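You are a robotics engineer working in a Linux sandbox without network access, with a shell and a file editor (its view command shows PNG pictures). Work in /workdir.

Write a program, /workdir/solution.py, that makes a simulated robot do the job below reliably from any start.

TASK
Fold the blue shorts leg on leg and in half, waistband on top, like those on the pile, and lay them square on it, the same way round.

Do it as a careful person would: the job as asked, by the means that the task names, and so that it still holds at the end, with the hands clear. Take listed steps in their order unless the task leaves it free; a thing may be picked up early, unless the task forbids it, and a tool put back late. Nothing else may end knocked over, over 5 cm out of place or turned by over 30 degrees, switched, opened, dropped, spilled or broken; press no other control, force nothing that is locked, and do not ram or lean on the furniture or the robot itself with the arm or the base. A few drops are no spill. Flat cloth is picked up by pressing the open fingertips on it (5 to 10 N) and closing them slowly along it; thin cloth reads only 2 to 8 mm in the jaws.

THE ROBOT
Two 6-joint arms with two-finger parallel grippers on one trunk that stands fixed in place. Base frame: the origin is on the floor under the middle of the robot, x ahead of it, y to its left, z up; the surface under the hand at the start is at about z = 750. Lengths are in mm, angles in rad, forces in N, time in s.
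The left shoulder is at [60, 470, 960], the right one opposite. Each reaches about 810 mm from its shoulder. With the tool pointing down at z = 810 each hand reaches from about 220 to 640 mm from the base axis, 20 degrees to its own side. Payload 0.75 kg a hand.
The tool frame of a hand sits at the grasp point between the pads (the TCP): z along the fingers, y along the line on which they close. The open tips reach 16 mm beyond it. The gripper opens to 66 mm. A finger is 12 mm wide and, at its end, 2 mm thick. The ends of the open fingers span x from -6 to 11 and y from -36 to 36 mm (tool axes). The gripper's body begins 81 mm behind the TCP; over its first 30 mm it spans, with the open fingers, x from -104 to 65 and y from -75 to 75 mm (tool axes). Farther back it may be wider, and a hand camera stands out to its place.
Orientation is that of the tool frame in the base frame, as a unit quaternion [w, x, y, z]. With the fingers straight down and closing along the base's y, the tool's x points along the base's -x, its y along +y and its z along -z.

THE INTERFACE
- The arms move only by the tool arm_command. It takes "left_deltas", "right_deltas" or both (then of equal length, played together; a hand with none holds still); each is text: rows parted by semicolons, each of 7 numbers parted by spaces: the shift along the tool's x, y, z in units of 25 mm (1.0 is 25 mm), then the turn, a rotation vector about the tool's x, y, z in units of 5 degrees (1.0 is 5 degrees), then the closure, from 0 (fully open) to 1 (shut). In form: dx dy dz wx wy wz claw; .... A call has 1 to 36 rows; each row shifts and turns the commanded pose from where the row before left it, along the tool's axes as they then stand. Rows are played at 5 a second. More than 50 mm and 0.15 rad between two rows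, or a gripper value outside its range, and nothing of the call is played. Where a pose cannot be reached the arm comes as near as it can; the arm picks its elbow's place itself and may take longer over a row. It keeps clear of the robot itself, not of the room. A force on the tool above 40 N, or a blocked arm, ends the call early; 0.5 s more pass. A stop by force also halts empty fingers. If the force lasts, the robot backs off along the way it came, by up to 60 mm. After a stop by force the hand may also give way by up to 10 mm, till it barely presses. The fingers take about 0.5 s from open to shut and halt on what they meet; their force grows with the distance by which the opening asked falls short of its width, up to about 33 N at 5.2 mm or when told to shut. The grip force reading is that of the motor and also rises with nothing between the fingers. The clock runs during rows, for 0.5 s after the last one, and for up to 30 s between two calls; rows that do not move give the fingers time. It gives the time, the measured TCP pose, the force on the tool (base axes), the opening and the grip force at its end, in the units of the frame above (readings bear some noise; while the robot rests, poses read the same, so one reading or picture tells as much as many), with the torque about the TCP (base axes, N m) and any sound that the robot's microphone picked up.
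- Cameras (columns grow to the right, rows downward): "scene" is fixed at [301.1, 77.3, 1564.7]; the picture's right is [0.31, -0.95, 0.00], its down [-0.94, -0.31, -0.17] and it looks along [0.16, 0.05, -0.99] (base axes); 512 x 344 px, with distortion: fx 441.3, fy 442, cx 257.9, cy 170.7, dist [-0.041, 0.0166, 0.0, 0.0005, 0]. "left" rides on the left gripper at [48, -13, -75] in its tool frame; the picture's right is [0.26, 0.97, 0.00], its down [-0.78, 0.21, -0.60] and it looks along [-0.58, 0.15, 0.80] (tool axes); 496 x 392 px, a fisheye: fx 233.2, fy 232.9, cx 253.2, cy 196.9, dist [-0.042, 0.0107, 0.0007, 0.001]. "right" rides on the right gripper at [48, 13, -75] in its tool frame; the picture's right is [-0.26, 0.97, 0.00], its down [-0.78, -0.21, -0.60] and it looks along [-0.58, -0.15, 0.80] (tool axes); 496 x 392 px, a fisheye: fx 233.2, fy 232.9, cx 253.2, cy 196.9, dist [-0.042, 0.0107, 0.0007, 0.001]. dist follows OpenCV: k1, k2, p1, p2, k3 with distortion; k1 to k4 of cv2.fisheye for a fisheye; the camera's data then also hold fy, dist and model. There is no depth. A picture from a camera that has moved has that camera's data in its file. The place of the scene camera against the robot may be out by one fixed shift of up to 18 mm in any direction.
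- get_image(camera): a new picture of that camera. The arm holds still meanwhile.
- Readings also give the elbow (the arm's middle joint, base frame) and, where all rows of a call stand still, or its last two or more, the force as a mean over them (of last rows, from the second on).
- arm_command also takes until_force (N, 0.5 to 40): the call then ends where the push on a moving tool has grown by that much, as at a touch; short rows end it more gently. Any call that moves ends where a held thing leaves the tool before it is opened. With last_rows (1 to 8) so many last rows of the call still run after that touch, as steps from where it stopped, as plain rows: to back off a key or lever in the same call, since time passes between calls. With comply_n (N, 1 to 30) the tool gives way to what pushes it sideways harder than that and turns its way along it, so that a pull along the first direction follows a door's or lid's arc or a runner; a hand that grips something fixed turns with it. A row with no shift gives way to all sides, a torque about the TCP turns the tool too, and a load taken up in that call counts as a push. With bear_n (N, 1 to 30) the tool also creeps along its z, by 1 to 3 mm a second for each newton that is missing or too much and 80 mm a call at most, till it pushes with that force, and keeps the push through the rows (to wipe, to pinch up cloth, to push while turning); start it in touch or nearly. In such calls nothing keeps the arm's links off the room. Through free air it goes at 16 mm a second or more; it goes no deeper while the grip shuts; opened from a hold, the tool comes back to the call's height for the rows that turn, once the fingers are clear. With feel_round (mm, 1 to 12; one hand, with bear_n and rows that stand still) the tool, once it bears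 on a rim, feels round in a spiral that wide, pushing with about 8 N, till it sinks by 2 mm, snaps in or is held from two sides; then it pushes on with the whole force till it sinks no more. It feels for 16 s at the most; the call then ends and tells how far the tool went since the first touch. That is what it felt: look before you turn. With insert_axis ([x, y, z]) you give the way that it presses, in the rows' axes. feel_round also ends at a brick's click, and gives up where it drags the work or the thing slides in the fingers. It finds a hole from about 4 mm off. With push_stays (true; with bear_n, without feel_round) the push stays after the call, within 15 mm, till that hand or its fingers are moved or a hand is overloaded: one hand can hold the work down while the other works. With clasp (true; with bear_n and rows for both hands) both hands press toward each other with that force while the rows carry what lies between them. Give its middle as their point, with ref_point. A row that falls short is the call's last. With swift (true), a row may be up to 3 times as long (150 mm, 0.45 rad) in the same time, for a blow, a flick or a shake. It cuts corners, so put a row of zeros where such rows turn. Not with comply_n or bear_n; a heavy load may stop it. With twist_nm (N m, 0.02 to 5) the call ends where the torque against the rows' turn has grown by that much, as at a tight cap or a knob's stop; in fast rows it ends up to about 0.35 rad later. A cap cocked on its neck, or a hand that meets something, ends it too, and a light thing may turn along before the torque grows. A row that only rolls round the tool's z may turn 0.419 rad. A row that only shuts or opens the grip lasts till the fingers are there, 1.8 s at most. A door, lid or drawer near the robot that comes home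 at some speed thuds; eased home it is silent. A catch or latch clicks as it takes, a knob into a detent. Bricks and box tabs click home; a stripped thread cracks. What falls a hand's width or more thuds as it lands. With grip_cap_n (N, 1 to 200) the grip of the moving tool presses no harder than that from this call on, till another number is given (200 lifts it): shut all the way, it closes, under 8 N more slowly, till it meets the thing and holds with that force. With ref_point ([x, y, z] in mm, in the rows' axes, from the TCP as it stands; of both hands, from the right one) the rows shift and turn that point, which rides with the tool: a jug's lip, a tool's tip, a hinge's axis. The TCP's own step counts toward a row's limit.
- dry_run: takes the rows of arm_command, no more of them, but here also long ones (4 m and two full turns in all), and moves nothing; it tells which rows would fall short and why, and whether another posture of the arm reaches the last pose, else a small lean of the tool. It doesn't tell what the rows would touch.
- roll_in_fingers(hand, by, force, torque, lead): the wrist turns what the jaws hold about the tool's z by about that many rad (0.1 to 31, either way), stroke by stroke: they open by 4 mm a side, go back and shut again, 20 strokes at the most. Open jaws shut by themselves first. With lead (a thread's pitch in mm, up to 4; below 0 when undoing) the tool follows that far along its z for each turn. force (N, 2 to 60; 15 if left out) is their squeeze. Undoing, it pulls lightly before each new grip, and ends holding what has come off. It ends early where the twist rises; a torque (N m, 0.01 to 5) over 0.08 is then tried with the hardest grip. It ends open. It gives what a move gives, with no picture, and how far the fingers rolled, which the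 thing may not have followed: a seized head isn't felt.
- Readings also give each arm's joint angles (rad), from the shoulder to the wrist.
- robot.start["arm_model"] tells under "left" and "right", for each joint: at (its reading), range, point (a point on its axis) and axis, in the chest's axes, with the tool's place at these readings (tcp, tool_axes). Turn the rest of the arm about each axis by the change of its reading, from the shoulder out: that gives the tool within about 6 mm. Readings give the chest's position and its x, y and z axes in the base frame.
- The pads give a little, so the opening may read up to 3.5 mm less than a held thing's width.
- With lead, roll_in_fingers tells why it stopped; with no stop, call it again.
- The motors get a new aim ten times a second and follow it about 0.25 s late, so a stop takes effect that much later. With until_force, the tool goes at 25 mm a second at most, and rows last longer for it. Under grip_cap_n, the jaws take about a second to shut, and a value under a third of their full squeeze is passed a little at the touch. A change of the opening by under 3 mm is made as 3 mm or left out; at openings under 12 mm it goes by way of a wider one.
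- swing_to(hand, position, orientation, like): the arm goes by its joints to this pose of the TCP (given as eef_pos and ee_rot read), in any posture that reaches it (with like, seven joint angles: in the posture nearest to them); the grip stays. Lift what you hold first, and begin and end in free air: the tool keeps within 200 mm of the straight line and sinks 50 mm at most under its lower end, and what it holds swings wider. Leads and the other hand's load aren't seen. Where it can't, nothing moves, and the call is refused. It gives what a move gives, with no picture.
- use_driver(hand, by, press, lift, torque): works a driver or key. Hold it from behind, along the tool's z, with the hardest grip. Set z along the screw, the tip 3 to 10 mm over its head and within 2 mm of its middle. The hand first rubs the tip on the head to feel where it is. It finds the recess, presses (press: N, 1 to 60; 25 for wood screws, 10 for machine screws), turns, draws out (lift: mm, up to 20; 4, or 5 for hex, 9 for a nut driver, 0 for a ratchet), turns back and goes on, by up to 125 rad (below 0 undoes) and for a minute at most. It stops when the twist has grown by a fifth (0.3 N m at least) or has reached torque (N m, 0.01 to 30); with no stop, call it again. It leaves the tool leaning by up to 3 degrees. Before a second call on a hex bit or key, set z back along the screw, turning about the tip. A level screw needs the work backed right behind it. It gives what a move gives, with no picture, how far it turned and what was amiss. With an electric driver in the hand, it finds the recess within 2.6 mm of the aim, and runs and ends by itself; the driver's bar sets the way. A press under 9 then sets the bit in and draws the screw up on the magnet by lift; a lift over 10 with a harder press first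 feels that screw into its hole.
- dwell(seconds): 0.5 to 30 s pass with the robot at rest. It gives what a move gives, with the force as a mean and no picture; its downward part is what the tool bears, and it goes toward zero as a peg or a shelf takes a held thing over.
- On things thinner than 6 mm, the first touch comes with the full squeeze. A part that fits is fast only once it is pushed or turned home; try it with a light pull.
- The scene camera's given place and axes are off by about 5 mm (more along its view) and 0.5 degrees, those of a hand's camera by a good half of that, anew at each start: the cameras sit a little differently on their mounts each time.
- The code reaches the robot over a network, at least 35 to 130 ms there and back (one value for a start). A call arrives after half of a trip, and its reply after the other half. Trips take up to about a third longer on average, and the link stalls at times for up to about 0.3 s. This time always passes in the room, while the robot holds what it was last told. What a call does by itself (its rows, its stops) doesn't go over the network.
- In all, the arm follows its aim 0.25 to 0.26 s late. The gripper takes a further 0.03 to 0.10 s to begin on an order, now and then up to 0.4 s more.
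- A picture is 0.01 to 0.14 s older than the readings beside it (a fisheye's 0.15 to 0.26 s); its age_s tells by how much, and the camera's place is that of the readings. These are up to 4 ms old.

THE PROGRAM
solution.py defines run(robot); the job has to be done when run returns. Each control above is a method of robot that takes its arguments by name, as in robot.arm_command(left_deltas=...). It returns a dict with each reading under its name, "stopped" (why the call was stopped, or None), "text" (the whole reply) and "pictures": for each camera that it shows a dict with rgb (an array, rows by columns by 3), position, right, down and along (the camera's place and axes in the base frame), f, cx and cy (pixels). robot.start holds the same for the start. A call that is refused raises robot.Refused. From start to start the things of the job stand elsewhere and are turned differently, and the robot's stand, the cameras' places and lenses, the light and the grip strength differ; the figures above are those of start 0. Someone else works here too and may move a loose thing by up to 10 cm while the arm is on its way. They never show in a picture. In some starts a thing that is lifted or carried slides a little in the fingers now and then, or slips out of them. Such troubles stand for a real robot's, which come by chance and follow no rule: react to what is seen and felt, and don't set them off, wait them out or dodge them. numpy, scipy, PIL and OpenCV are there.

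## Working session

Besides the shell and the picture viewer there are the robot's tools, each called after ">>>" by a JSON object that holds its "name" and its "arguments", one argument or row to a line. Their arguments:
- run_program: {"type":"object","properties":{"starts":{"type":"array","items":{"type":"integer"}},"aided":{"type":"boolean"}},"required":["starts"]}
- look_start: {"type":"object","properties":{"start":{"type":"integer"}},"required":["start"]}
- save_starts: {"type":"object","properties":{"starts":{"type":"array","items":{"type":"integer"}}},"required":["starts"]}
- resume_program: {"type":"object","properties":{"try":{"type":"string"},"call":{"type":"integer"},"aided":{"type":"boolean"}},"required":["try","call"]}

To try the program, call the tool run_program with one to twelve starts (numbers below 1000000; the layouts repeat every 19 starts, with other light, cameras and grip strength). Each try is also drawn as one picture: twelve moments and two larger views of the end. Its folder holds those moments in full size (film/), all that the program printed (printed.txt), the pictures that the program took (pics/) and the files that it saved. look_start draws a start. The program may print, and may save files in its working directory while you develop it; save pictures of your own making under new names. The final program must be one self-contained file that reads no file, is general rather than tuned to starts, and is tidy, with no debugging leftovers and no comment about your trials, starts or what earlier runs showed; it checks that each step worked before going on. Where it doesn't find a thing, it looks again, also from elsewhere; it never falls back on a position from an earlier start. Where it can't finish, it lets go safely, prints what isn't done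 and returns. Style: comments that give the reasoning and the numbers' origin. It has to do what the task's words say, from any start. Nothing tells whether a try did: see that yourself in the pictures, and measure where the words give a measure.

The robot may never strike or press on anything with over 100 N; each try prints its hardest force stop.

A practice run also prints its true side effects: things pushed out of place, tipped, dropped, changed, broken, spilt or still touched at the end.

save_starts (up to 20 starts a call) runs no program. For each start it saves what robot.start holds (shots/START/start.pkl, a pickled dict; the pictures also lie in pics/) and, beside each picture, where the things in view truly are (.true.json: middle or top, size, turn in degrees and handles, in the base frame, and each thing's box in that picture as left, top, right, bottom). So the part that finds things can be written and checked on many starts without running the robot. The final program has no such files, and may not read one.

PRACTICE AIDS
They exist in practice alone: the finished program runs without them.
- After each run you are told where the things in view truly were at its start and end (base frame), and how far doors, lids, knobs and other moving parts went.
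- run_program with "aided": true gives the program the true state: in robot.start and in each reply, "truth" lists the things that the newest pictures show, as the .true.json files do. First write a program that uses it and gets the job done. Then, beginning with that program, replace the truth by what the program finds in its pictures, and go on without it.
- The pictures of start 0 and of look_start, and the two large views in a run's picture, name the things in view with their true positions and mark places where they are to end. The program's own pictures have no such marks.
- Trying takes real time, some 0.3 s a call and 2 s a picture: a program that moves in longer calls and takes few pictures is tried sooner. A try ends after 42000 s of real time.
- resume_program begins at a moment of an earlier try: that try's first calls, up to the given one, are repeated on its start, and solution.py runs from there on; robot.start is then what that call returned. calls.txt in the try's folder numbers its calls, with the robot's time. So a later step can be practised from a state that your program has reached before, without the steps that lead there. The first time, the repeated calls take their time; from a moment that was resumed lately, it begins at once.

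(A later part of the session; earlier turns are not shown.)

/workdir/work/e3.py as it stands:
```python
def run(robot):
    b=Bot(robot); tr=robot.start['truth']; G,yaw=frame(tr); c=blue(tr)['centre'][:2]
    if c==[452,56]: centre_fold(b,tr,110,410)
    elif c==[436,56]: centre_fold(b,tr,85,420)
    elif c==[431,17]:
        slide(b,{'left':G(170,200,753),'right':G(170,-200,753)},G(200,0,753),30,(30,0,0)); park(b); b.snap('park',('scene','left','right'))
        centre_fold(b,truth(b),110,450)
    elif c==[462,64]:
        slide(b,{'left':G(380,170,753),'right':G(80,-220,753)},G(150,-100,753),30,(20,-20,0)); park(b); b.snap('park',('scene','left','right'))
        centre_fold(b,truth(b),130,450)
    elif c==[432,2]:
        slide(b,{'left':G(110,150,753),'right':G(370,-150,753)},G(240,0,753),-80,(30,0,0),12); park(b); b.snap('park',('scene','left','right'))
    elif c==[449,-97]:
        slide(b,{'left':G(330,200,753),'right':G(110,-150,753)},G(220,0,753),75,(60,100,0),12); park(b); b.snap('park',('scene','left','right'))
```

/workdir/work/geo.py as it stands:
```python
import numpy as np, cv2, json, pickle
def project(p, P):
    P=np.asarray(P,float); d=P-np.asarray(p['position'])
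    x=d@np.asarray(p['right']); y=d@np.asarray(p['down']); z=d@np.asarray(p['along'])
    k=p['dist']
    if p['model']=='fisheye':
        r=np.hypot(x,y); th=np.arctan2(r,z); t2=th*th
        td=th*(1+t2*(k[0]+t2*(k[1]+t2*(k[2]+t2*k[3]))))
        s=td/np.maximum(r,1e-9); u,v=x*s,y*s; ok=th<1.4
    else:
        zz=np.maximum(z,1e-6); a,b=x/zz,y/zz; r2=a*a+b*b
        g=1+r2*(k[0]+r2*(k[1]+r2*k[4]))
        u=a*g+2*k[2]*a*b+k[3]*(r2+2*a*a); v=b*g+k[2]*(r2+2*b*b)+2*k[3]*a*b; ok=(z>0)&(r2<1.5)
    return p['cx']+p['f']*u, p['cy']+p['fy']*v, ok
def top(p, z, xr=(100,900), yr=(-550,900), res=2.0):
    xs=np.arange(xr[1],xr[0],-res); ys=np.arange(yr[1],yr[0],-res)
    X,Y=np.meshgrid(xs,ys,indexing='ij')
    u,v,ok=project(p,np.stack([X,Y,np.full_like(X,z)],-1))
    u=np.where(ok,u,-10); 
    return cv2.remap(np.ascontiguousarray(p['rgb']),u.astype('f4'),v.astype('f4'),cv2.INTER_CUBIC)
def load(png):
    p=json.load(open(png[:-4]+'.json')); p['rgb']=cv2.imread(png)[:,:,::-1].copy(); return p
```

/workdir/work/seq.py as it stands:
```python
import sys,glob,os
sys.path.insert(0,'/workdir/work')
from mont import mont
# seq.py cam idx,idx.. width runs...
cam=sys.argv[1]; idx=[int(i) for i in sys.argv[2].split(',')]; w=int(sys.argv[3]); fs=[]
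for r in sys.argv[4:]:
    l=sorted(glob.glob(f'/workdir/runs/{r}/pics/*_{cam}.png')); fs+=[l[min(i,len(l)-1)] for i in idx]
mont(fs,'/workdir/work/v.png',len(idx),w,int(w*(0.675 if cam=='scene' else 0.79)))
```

```bash
cd /workdir; ls runs/007_start9/pics runs/007_start9; cat runs/007_start9/printed.txt | tail -20; cat work/mont.py work/tv.py; python work/mont.py 3 500 runs/008_start8/pics/000_scene.png runs/008_start8/pics/000_left.png runs/008_start8/pics/000_right.png; ls -la work/v.png
```

```text
runs/007_start9:
calls.txt
film
film.png
pics
printed.txt
solution.py

runs/007_start9/pics:
000_left.json
000_left.png
000_right.json
000_right.png
000_scene.json
000_scene.png
002_left.json
002_left.png
003_right.json
003_right.png
006_left.json
006_left.png
007_right.json
007_right.png
011_left.json
011_left.png
012_scene.json
012_scene.png
shorts [201.8  43.3   3.4] [0.21, 0.12, 0.28, 0.28, 0.21, 0.35, 0.06] [array([ 3.7,  3.8,  2. ,  1.5, -3.1, -3.5]), array([ 1.8,  3.4,  4.7,  2.2,  0.2, -3.5])]
    pile own [[217.0, -274.0, 756.0], [180.0, 359.0, 757.0], [666.0, 268.0, 757.0], [688.0, -125.0, 760.0]] neck [677.0, 70.0, 753.0] top 767.0
    pile folded beige shorts [402.0, 630.0, 774.0] -89.0
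    pile folded grey shorts [395.0, 616.0, 758.0] -92.0
Traceback (most recent call last):
  File "solution.py", line 645, in run
    return push_test(job, c)
  File "solution.py", line 632, in push_test
    hands.move({'left': [(P.point(-90, y, 1000), orient(0, 0, 0), 0)]}, hold=1); snap(job, 'pile', ['left', 'scene'])
                                                                                 ~~~~^^^^^^^^^^^^^^^^^^^^^^^^^^^^^^^^
  File "solution.py", line 472, in snap
    else: print('   ', tag, t['name'], t['centre'], t['yaw'])
                                                    ~^^^^^^^
KeyError: 'yaw'
import sys,cv2,numpy as np
def mont(files,out,cols=3,w=500,h=380):
    ims=[]
    for f in files:
        im=cv2.imread(f); s=min(w/im.shape[1],h/im.shape[0]); im=cv2.resize(im,None,fx=s,fy=s,interpolation=cv2.INTER_AREA if s<1 else cv2.INTER_CUBIC)
        c=np.zeros((h,w,3),'u1'); c[:im.shape[0],:im.shape[1]]=im
        t=f.split('/'); cv2.putText(c,(t[-3] if len(t)>2 else '')+' '+t[-1][:-4],(4,14),0,0.45,(0,255,255),1); ims.append(c)
    while len(ims)%cols: ims.append(np.zeros((h,w,3),'u1'))
    cv2.imwrite(out,np.vstack([np.hstack(ims[i:i+cols]) for i in range(0,len(ims),cols)]))
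if __name__=='__main__':
    cols=int(sys.argv[1]); w=int(sys.argv[2]); mont(sys.argv[3:],'/workdir/work/v.png',cols,w,int(w*0.76))
import sys
from geo import *
def grid(im,xr,yr,res):
    for x in range(-1000,1000,100):
        if xr[0]<x<xr[1]: r=int((xr[1]-x)/res); cv2.line(im,(0,r),(8,r),(255,255,0)); cv2.putText(im,str(x),(10,r+4),0,0.35,(255,0,0))
    for y in range(-1000,1000,100):
        if yr[0]<y<yr[1]: c=int((yr[1]-y)/res); cv2.line(im,(c,0),(c,8),(255,255,0)); cv2.putText(im,str(y),(c-10,20),0,0.35,(255,0,0))
    return im
if __name__=='__main__':
    cols=int(sys.argv[1]); res=float(sys.argv[2]); x0,x1,y0,y1,z=map(float,sys.argv[3].split(','))
    ims=[]
    for f in sys.argv[4:]:
        im=grid(top(load(f),z,(x0,x1),(y0,y1),res),(x0,x1),(y0,y1),res); t=f.split('/'); cv2.putText(im,t[-3]+' '+t[-1][:-4],(30,im.shape[0]-6),0,0.45,(255,255,0)); ims.append(im)
    while len(ims)%cols: ims.append(ims[0]*0)
    cv2.imwrite('/workdir/work/v.png',np.vstack([np.hstack(ims[i:i+cols]) for i in range(0,len(ims),cols)])[:,:,::-1])
-rw-r--r-- 1 agent agent 777447 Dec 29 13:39 work/v.png
```

View /workdir/work/v.png

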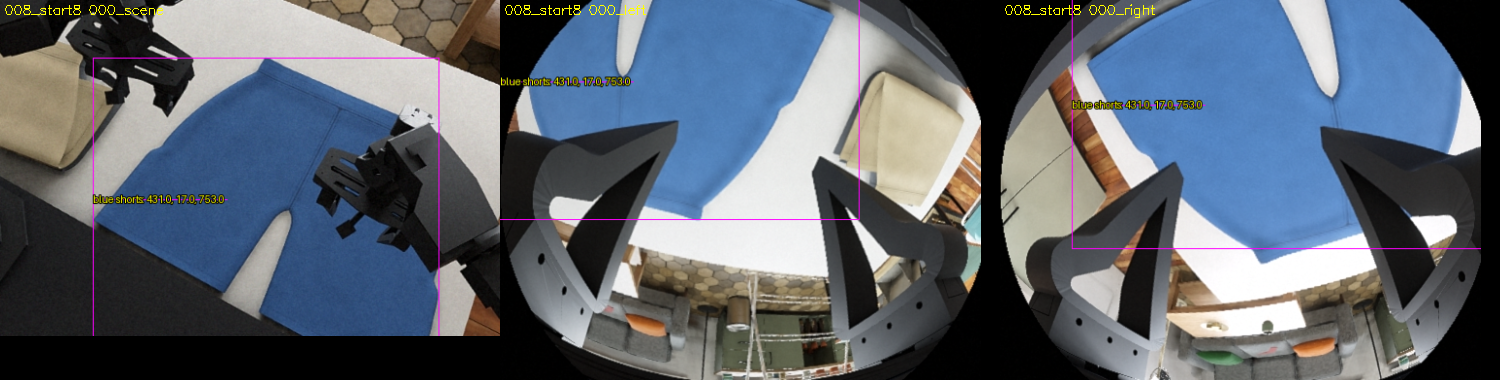

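View /workdir/runs/007_start9/pics/011_left.png

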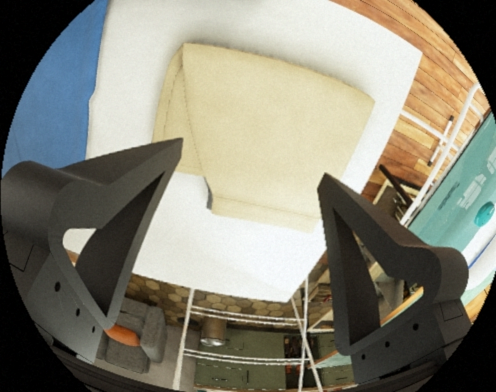

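View /workdir/runs/007_start3/film.png

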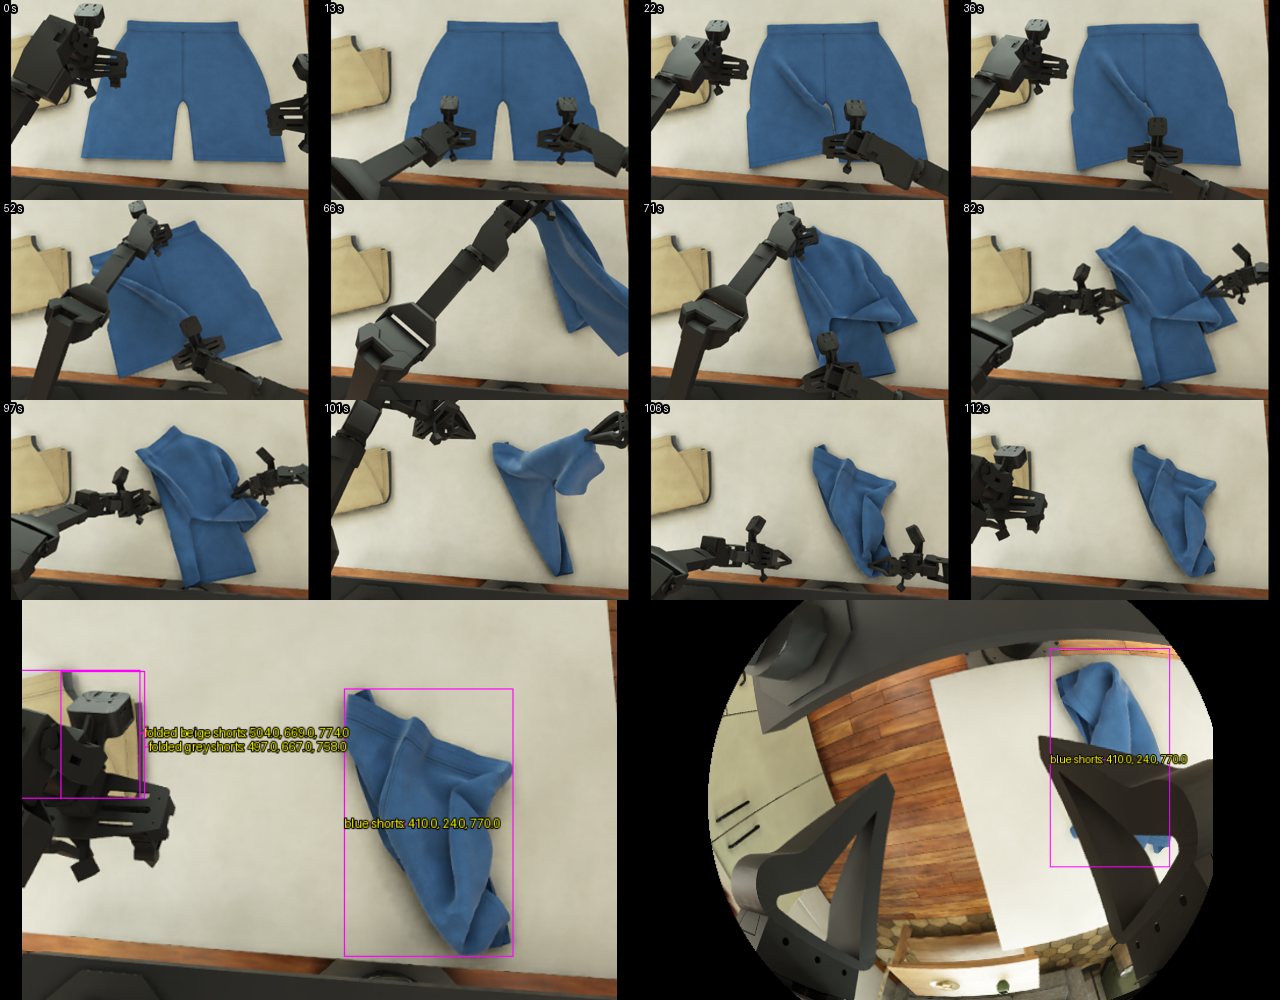

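```bash
cd /workdir; which gcc cc g++ clang tcc rustc go 2>/dev/null; python -c "import numba" 2>&1 | tail -1; ls runs/006_start8/pics/*scene.png | wc -l; ls runs/007_start2/pics/*scene.png | wc -l; tail -60 work/e4.py; grep -n -i "stop\|short" runs/007_start7/printed.txt | head
```

```text
ModuleNotFoundError: No module named 'numba'
2
17
def run(robot):
    b=Bot(robot); tr=robot.start['truth']; G,yaw=frame(tr); rec=[]
    rng=np.random.default_rng(1)
    def shot(h,tag=''):
        p=b.pic(h); rec.append((h,tag,p,{k:v for k,v in b.last.items() if k not in('pictures','text','truth')},b.cmd[h]))
    park(b); sc=b.pic('scene'); shot('left'); shot('right')
    def safe(h,s):
        return (np.array([280,s*420,1000.]),orient(0,0,0))
    for h,s in (('left',1),('right',-1)):
        c=blue(tr)['centre'][1]
        for k in range(26):
            x=rng.uniform(260,620); y=s*rng.uniform(-60,380); z=rng.choice([800,830,900,1000,1050]); yw=rng.uniform(-50,50)
            if np.hypot(x-60,y-s*470)>700: y=s*(470-np.sqrt(700**2-(x-60)**2))
            p,R=air(h,[x,y,z],yw)
            flow(b,**{h:[(p,R)]}); robot.dwell(seconds=0.5); b.last=robot.get_image(camera='scene') if False else b.last
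            r=robot.get_image(camera=h); rec.append((h,'air',r['pictures'][h],{k:v for k,v in r.items() if k not in('pictures','text','truth')} , b.cmd[h], {k:v for k,v in b.last.items() if k not in('pictures','text','truth')}))
        # touch tests
        tip=G(90,s*170,753)
        for tilt in (-4,0,4):
            R=orient(0,tilt,90); p=tip-16*R[:,2]
            flow(b,**{h:[(p+Z(60),R),(p+Z(12),R),(p+Z(12),R)]}); shot(h,f'over{tilt}'); print(h,tilt,'free torque',b.last[h+'_ft_torque'],b.last[h+'_ft_force'])
            b.play({h:[(*b.cmd[h],0)]*8},bear_n=9); b.show('bear',[h]); print('    torque',b.last[h+'_ft_torque']); shot(h,f'touch{tilt}')
            if tilt==4:
                b.play({h:[(*b.cmd[h],0)]*10},bear_n=9,comply_n=1); b.show('comply',[h]); print('    torque',b.last[h+'_ft_torque']); shot(h,'comply')
            b.cmd[h]=(b.meas(h)[0]-Z(6),b.cmd[h][1])
            flow(b,**{h:[(b.cmd[h][0]+Z(50),None)]}); b.sync(h)
        flow(b,**{h:[safe(h,s)]})
    pickle.dump(dict(rec=rec,scene=sc,truth=tr,model=robot.start['arm_model']),open('cal.pkl','wb'))
2:shorts [213.4  42.5   2.6] [0.2, 0.33, 0.3, 0.23, 0.21, 0.23, 0.32] [array([1.7, 6.3, 2.6, 0. , 2.3, 4.4]), array([ 0.1,  2.3,  3.8,  1.4, -0.9, -0.3])]
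8:    gap folded beige shorts [403.0, 601.0, 774.0] -67.0
9:    gap folded grey shorts [392.0, 602.0, 758.0] -69.0
20:    H folded beige shorts [403.0, 601.0, 774.0] -67.0
21:    H folded grey shorts [392.0, 602.0, 758.0] -69.0
44:    down folded grey shorts [392.0, 602.0, 758.0] -69.0
45:    down folded beige shorts [403.0, 601.0, 774.0] -67.0
47:    folded folded beige shorts [403.0, 601.0, 774.0] -67.0
48:    folded folded grey shorts [392.0, 602.0, 758.0] -69.0
54:    overP folded grey shorts [392.0, 602.0, 758.0] -69.0
```

View /workdir/runs/006_start8/film.png

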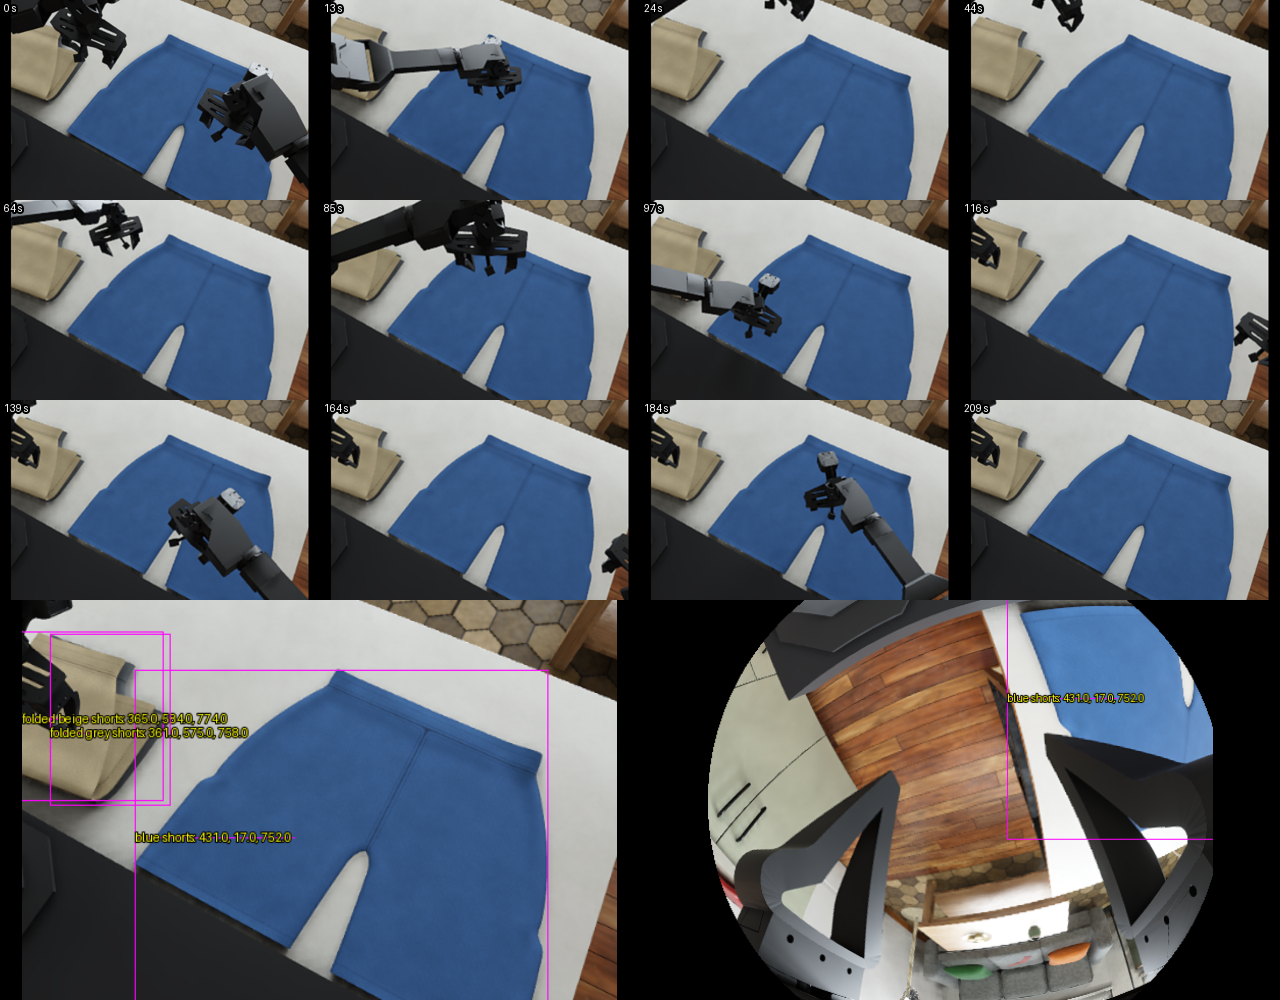

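View /workdir/runs/006_start2/film.png

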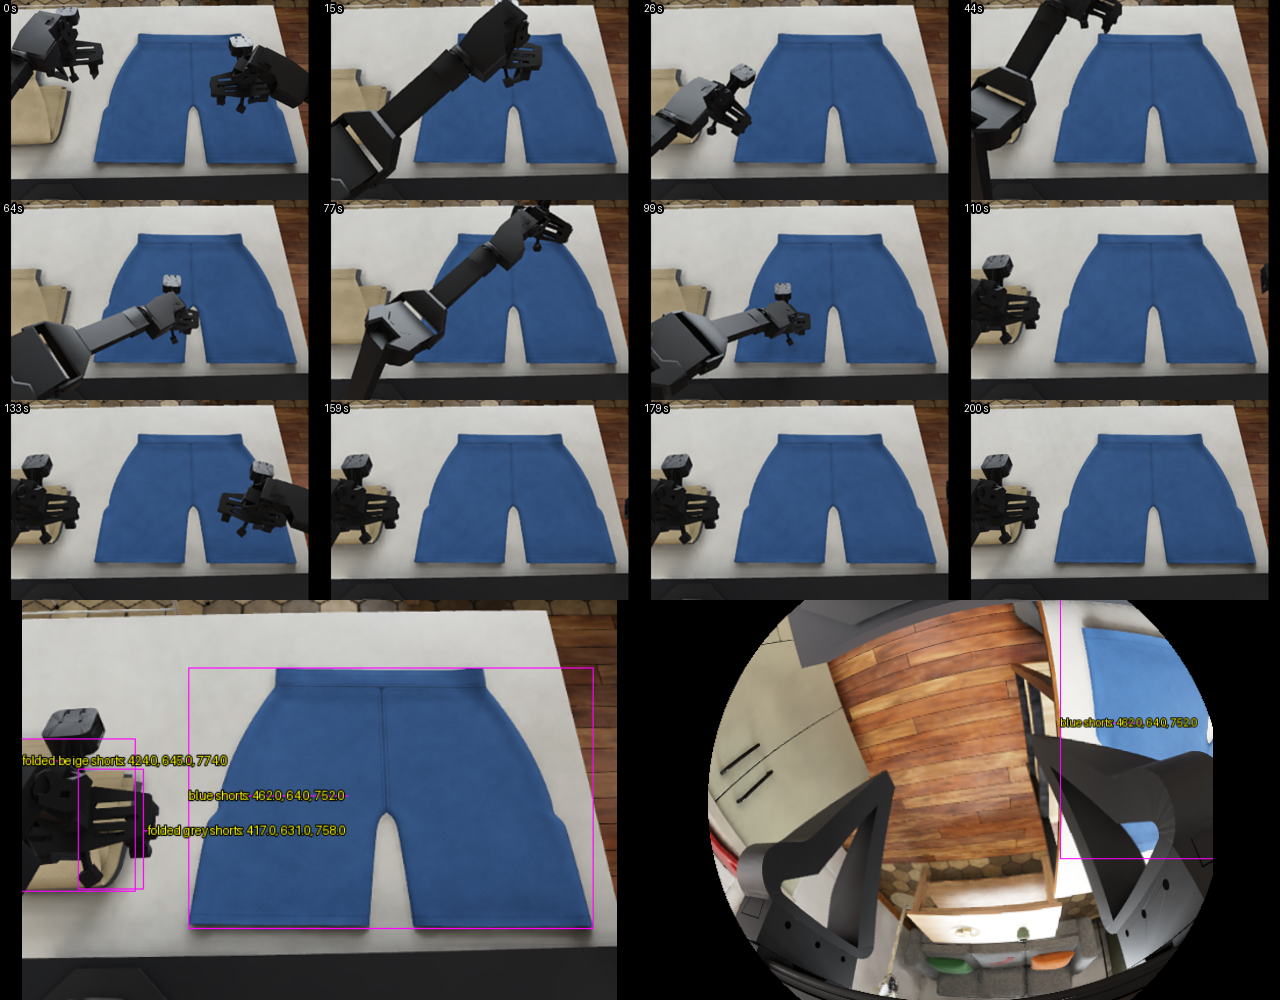

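```bash
cd /workdir; for r in 005_start2 005_start7 005_start8 005_start15 005_start14; do ls runs/$r/pics/*scene.png | wc -l; done; python work/seq.py scene 7,8,9,10 400 007_start2 007_start3 007_start8 007_start15; cp work/v.png work/v2.png; grep -n "def run" -A45 work/e3.py | cut -c1-220
```

```text
10
7
10
3
3
1:def run(robot):
2-    b=Bot(robot); tr=robot.start['truth']; G,yaw=frame(tr); c=blue(tr)['centre'][:2]
3-    if c==[452,56]: centre_fold(b,tr,110,410)
4-    elif c==[436,56]: centre_fold(b,tr,85,420)
5-    elif c==[431,17]:
6-        slide(b,{'left':G(170,200,753),'right':G(170,-200,753)},G(200,0,753),30,(30,0,0)); park(b); b.snap('park',('scene','left','right'))
7-        centre_fold(b,truth(b),110,450)
8-    elif c==[462,64]:
9-        slide(b,{'left':G(380,170,753),'right':G(80,-220,753)},G(150,-100,753),30,(20,-20,0)); park(b); b.snap('park',('scene','left','right'))
10-        centre_fold(b,truth(b),130,450)
11-    elif c==[432,2]:
12-        slide(b,{'left':G(110,150,753),'right':G(370,-150,753)},G(240,0,753),-80,(30,0,0),12); park(b); b.snap('park',('scene','left','right'))
13-    elif c==[449,-97]:
14-        slide(b,{'left':G(330,200,753),'right':G(110,-150,753)},G(220,0,753),75,(60,100,0),12); park(b); b.snap('park',('scene','left','right'))
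```

View /workdir/work/v2.png

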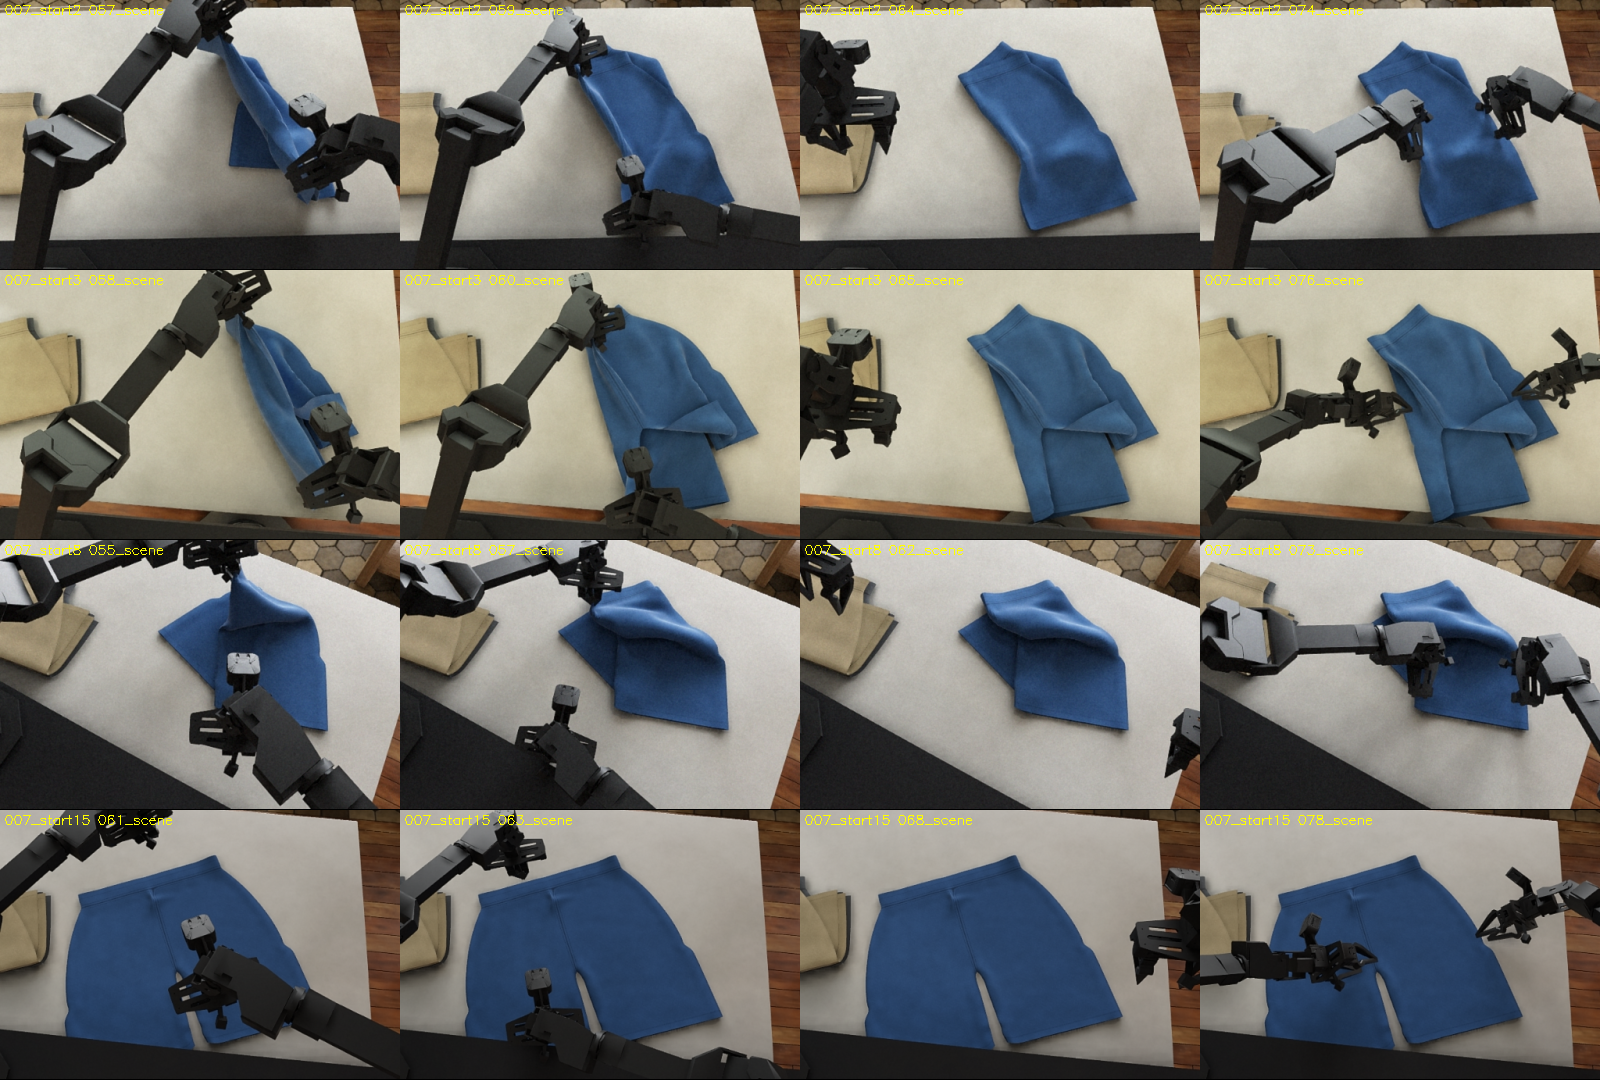

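```bash
cd /workdir; python work/seq.py scene 5,6,7,8,9 330 005_start2 005_start8; cp work/v.png work/v2.png;  python work/seq.py scene 2,3,4,5,6 330 005_start7 005_start9; python - <<E
import cv2,numpy as np
a=cv2.imread('work/v2.png');b=cv2.imread('work/v.png');cv2.imwrite('work/v.png',np.vstack([a,b]))
E
grep -n "def centre_fold" -A32 work/*.py | cut -c1-200 | head -50
```

```text
work/lib0.py:138:def centre_fold(b,tr,uH=110,uW=450,endH=(250,30),psi=30):
work/lib0.py-139-    G,yaw=frame(tr); neck=np.array(blue(tr)['neck']); 
work/lib0.py-140-    H=G(uH,0,753); W=np.array([*neck[:2],753])-(480-uW)*uv(yaw)
work/lib0.py-141-    touch(b,{'left':pinch_pose('left',W,yaw),'right':pinch_pose('right',H,yaw,minlean=10)})
work/lib0.py-142-    close(b,'left'); close(b,'right'); b.snap('pinched',('scene','right','left'))
work/lib0.py-143-    L=np.linalg.norm(W-H)
work/lib0.py-144-    Hf=np.array([*endH,765]); u=uv(psi); v=uv(psi+90); Wf=Hf+L*u
work/lib0.py-145-    def P(H,W): 
work/lib0.py-146-        d=W-H; a=np.degrees(np.arctan2(d[1],d[0])); m=(H+W)/2; d*=L/np.linalg.norm(d)/2
work/lib0.py-147-        return air('left',m+d,a),air('right',m-d,a)
work/lib0.py-148-    def go(seq):
work/lib0.py-149-        s=[P(*x) for x in seq]; flow(b,left=[x[0] for x in s],right=[x[1] for x in s])
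work/lib0.py-150-    Hs=Hf-300*v+Z(300); Ws=Wf-220*v+Z(320)
work/lib0.py-151-    go([(H+Z(50),W+Z(60))]); b.show('lift'); b.snap('lift1',('scene',))
work/lib0.py-152-    b.sync('left','right')
work/lib0.py-153-    go([(H+(Hs-H)*k/5+Z(50*(1-k/5)),W+(Ws-W)*k/5+Z(60*(1-k/5))) for k in range(1,6)]); b.show('top'); b.snap('top',('scene','right','left'))
work/lib0.py-154-    seq=[(Hs+(Hf-Hs)*k/8+Z(25*np.sin(np.pi*k/8)),Ws+(Wf-Ws)*k/8+Z(25*np.sin(np.pi*k/8))) for k in range(1,9)]
work/lib0.py-155-    go(seq[:4]); b.show('mid'); b.snap('mid',('scene',))
work/lib0.py-156-    go(seq[4:]+[(Hf+30*v,Wf+30*v)]); b.show('down'); b.snap('down',('scene',))
work/lib0.py-157-    flow(b,**{h:[(b.cmd[h][0],None,0.6),(b.cmd[h][0]+Z(90),None)] for h in SH}); park(b); b.snap('end',('scene','right','left'))
```

View /workdir/work/v.png

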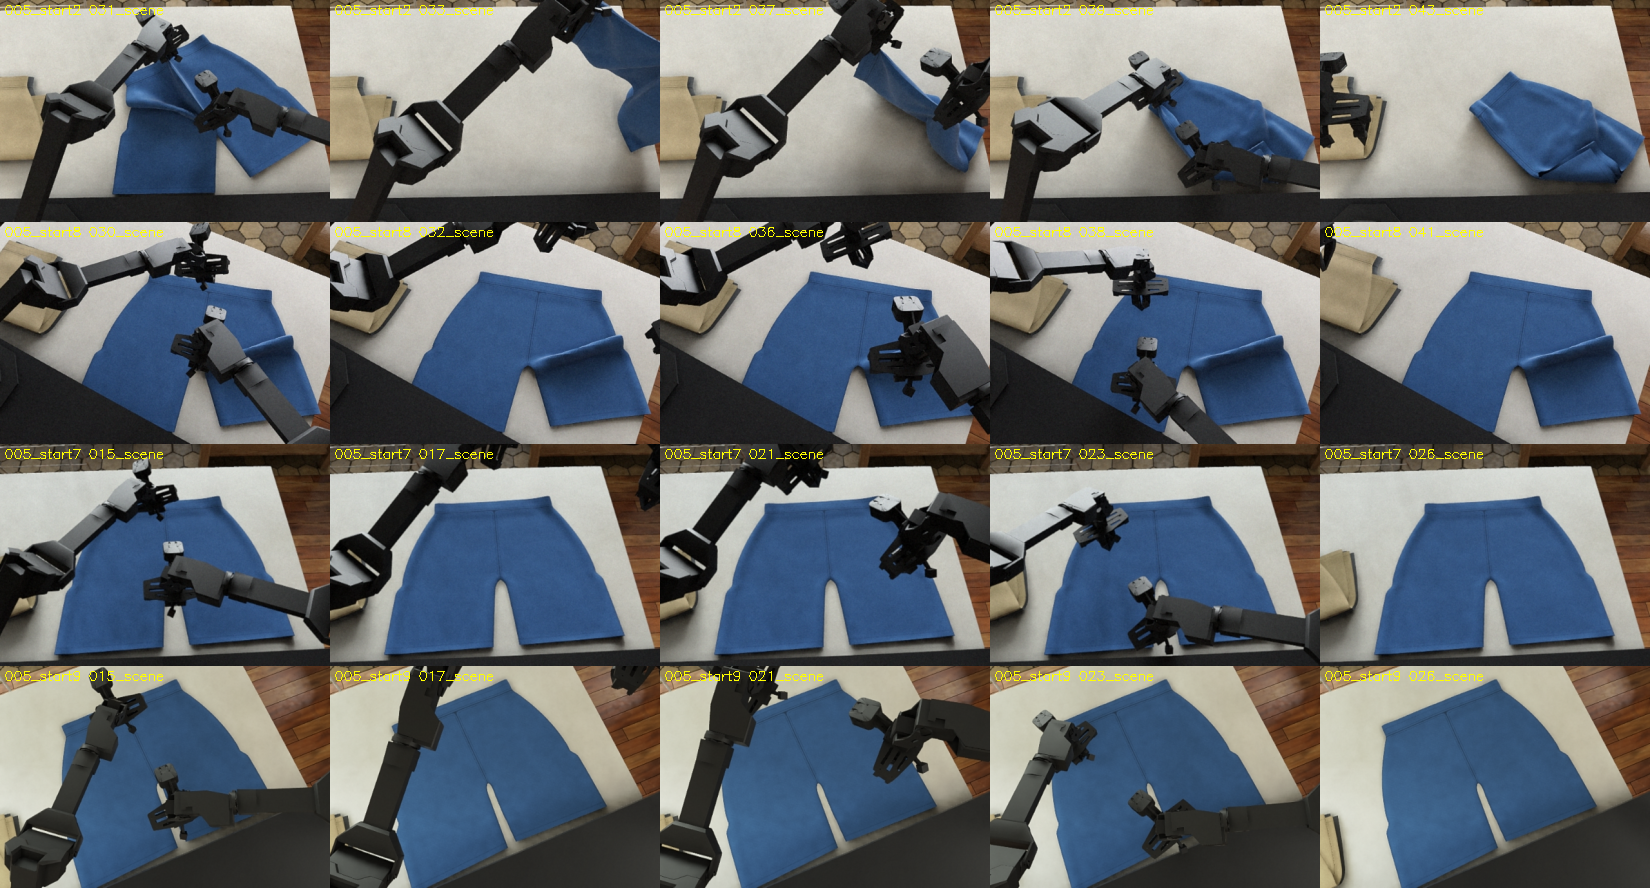

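```bash
cd /workdir; python work/mont.py 4 400 runs/005_start14/film/*{03,05,07,11}*.png runs/005_start15/film/*{03,05,07,11}*.png 2>&1 | tail -1; ls runs/005_start14/film; grep -n "def slide" -A14 work/lib0.py | cut -c1-200; python - <<E
import json
for s in range(19):
    t=json.load(open(f'/workdir/shots/{s}/pics/000_scene.true.json'))['things']
    import glob
    ts={}
    for c in ('scene','left','right'):
        for t in json.load(open(f'/workdir/shots/{s}/pics/000_{c}.true.json'))['things']: ts[t['name']]=t
    print(s,[(k[:12],v['centre'][:2],v.get('yaw')) for k,v in ts.items() if 'shorts' in k])
E
```

```text
00_0s.png
01_0s.png
02_5s.png
03_5s.png
04_11s.png
05_11s.png
06_11s.png
07_11s.png
08_15s.png
09_15s.png
10_15s.png
11_15s.png
126:def slide(b,pts,C,ang,shift=(0,0,0),n=8):
127-    """press with shut tips at pts, turn by ang about C"""
128-    yaw={h:-ang/2 for h in pts}
129-    touch(b,{h:air(h,p,yaw[h]) for h,p in pts.items()},force=4,claw=1)
130-    off={h:b.cmd[h][0]-air(h,pts[h],yaw[h])[0] for h in pts}; ways={h:[] for h in pts}
131-    for k in range(1,n+1):
132-        for h,p in pts.items():
133-            q,R=air(h,C+rv([0,0,np.radians(ang*k/n)])@(p-C)+np.asarray(shift)*k/n,yaw[h]+ang*k/n); ways[h].append((q+off[h],R))
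134-    flow(b,step=30,**ways); b.show('slid'); b.snap('slid',('scene',))
135-    flow(b,**{h:[(b.cmd[h][0]+Z(80),None)] for h in pts}); b.sync(*pts)
136-def park(b):
137-    flow(b,left=[([260,450,1030],orient(0,-15,0),0)],right=[([260,-400,1030],orient(0,-15,0),0)]); b.sync('left','right')
138-def centre_fold(b,tr,uH=110,uW=450,endH=(250,30),psi=30):
139-    G,yaw=frame(tr); neck=np.array(blue(tr)['neck']); 
140-    H=G(uH,0,753); W=np.array([*neck[:2],753])-(480-uW)*uv(yaw)
0 [('blue shorts', [498.0, 135.0], None)]
1 [('blue shorts', [494.0, -110.0], None), ('folded beige', [375.0, 459.0], -92.0), ('folded grey ', [367.0, 448.0], -94.0)]
2 [('blue shorts', [462.0, 64.0], None), ('folded beige', [424.0, 645.0], -88.0), ('folded grey ', [417.0, 631.0], -91.0)]
3 [('blue shorts', [498.0, 135.0], None), ('folded beige', [504.0, 669.0], -72.0), ('folded grey ', [497.0, 667.0], -74.0)]
4 [('blue shorts', [448.0, -65.0], None)]
5 [('blue shorts', [484.0, 105.0], None)]
6 [('blue shorts', [448.0, 85.0], None)]
7 [('blue shorts', [452.0, 56.0], None)]
8 [('blue shorts', [431.0, 17.0], None)]
9 [('blue shorts', [436.0, 56.0], None)]
10 [('blue shorts', [448.0, 85.0], None), ('folded beige', [427.0, 616.0], -90.0), ('folded grey ', [419.0, 603.0], -92.0)]
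11 [('blue shorts', [448.0, -65.0], None), ('folded beige', [400.0, 443.0], -109.0), ('folded grey ', [400.0, 445.0], -111.0)]
12 [('blue shorts', [471.0, -11.0], None)]
13 [('blue shorts', [459.0, 52.0], None)]
14 [('blue shorts', [449.0, -97.0], None)]
15 [('blue shorts', [432.0, 2.0], None)]
16 [('blue shorts', [469.0, -14.0], None), ('folded beige', [421.0, 560.0], -86.0)]
17 [('blue shorts', [448.0, 135.0], None)]
18 [('blue shorts', [448.0, 85.0], None), ('folded beige', [370.0, 603.0], -83.0), ('folded grey ', [365.0, 593.0], -85.0)]
```

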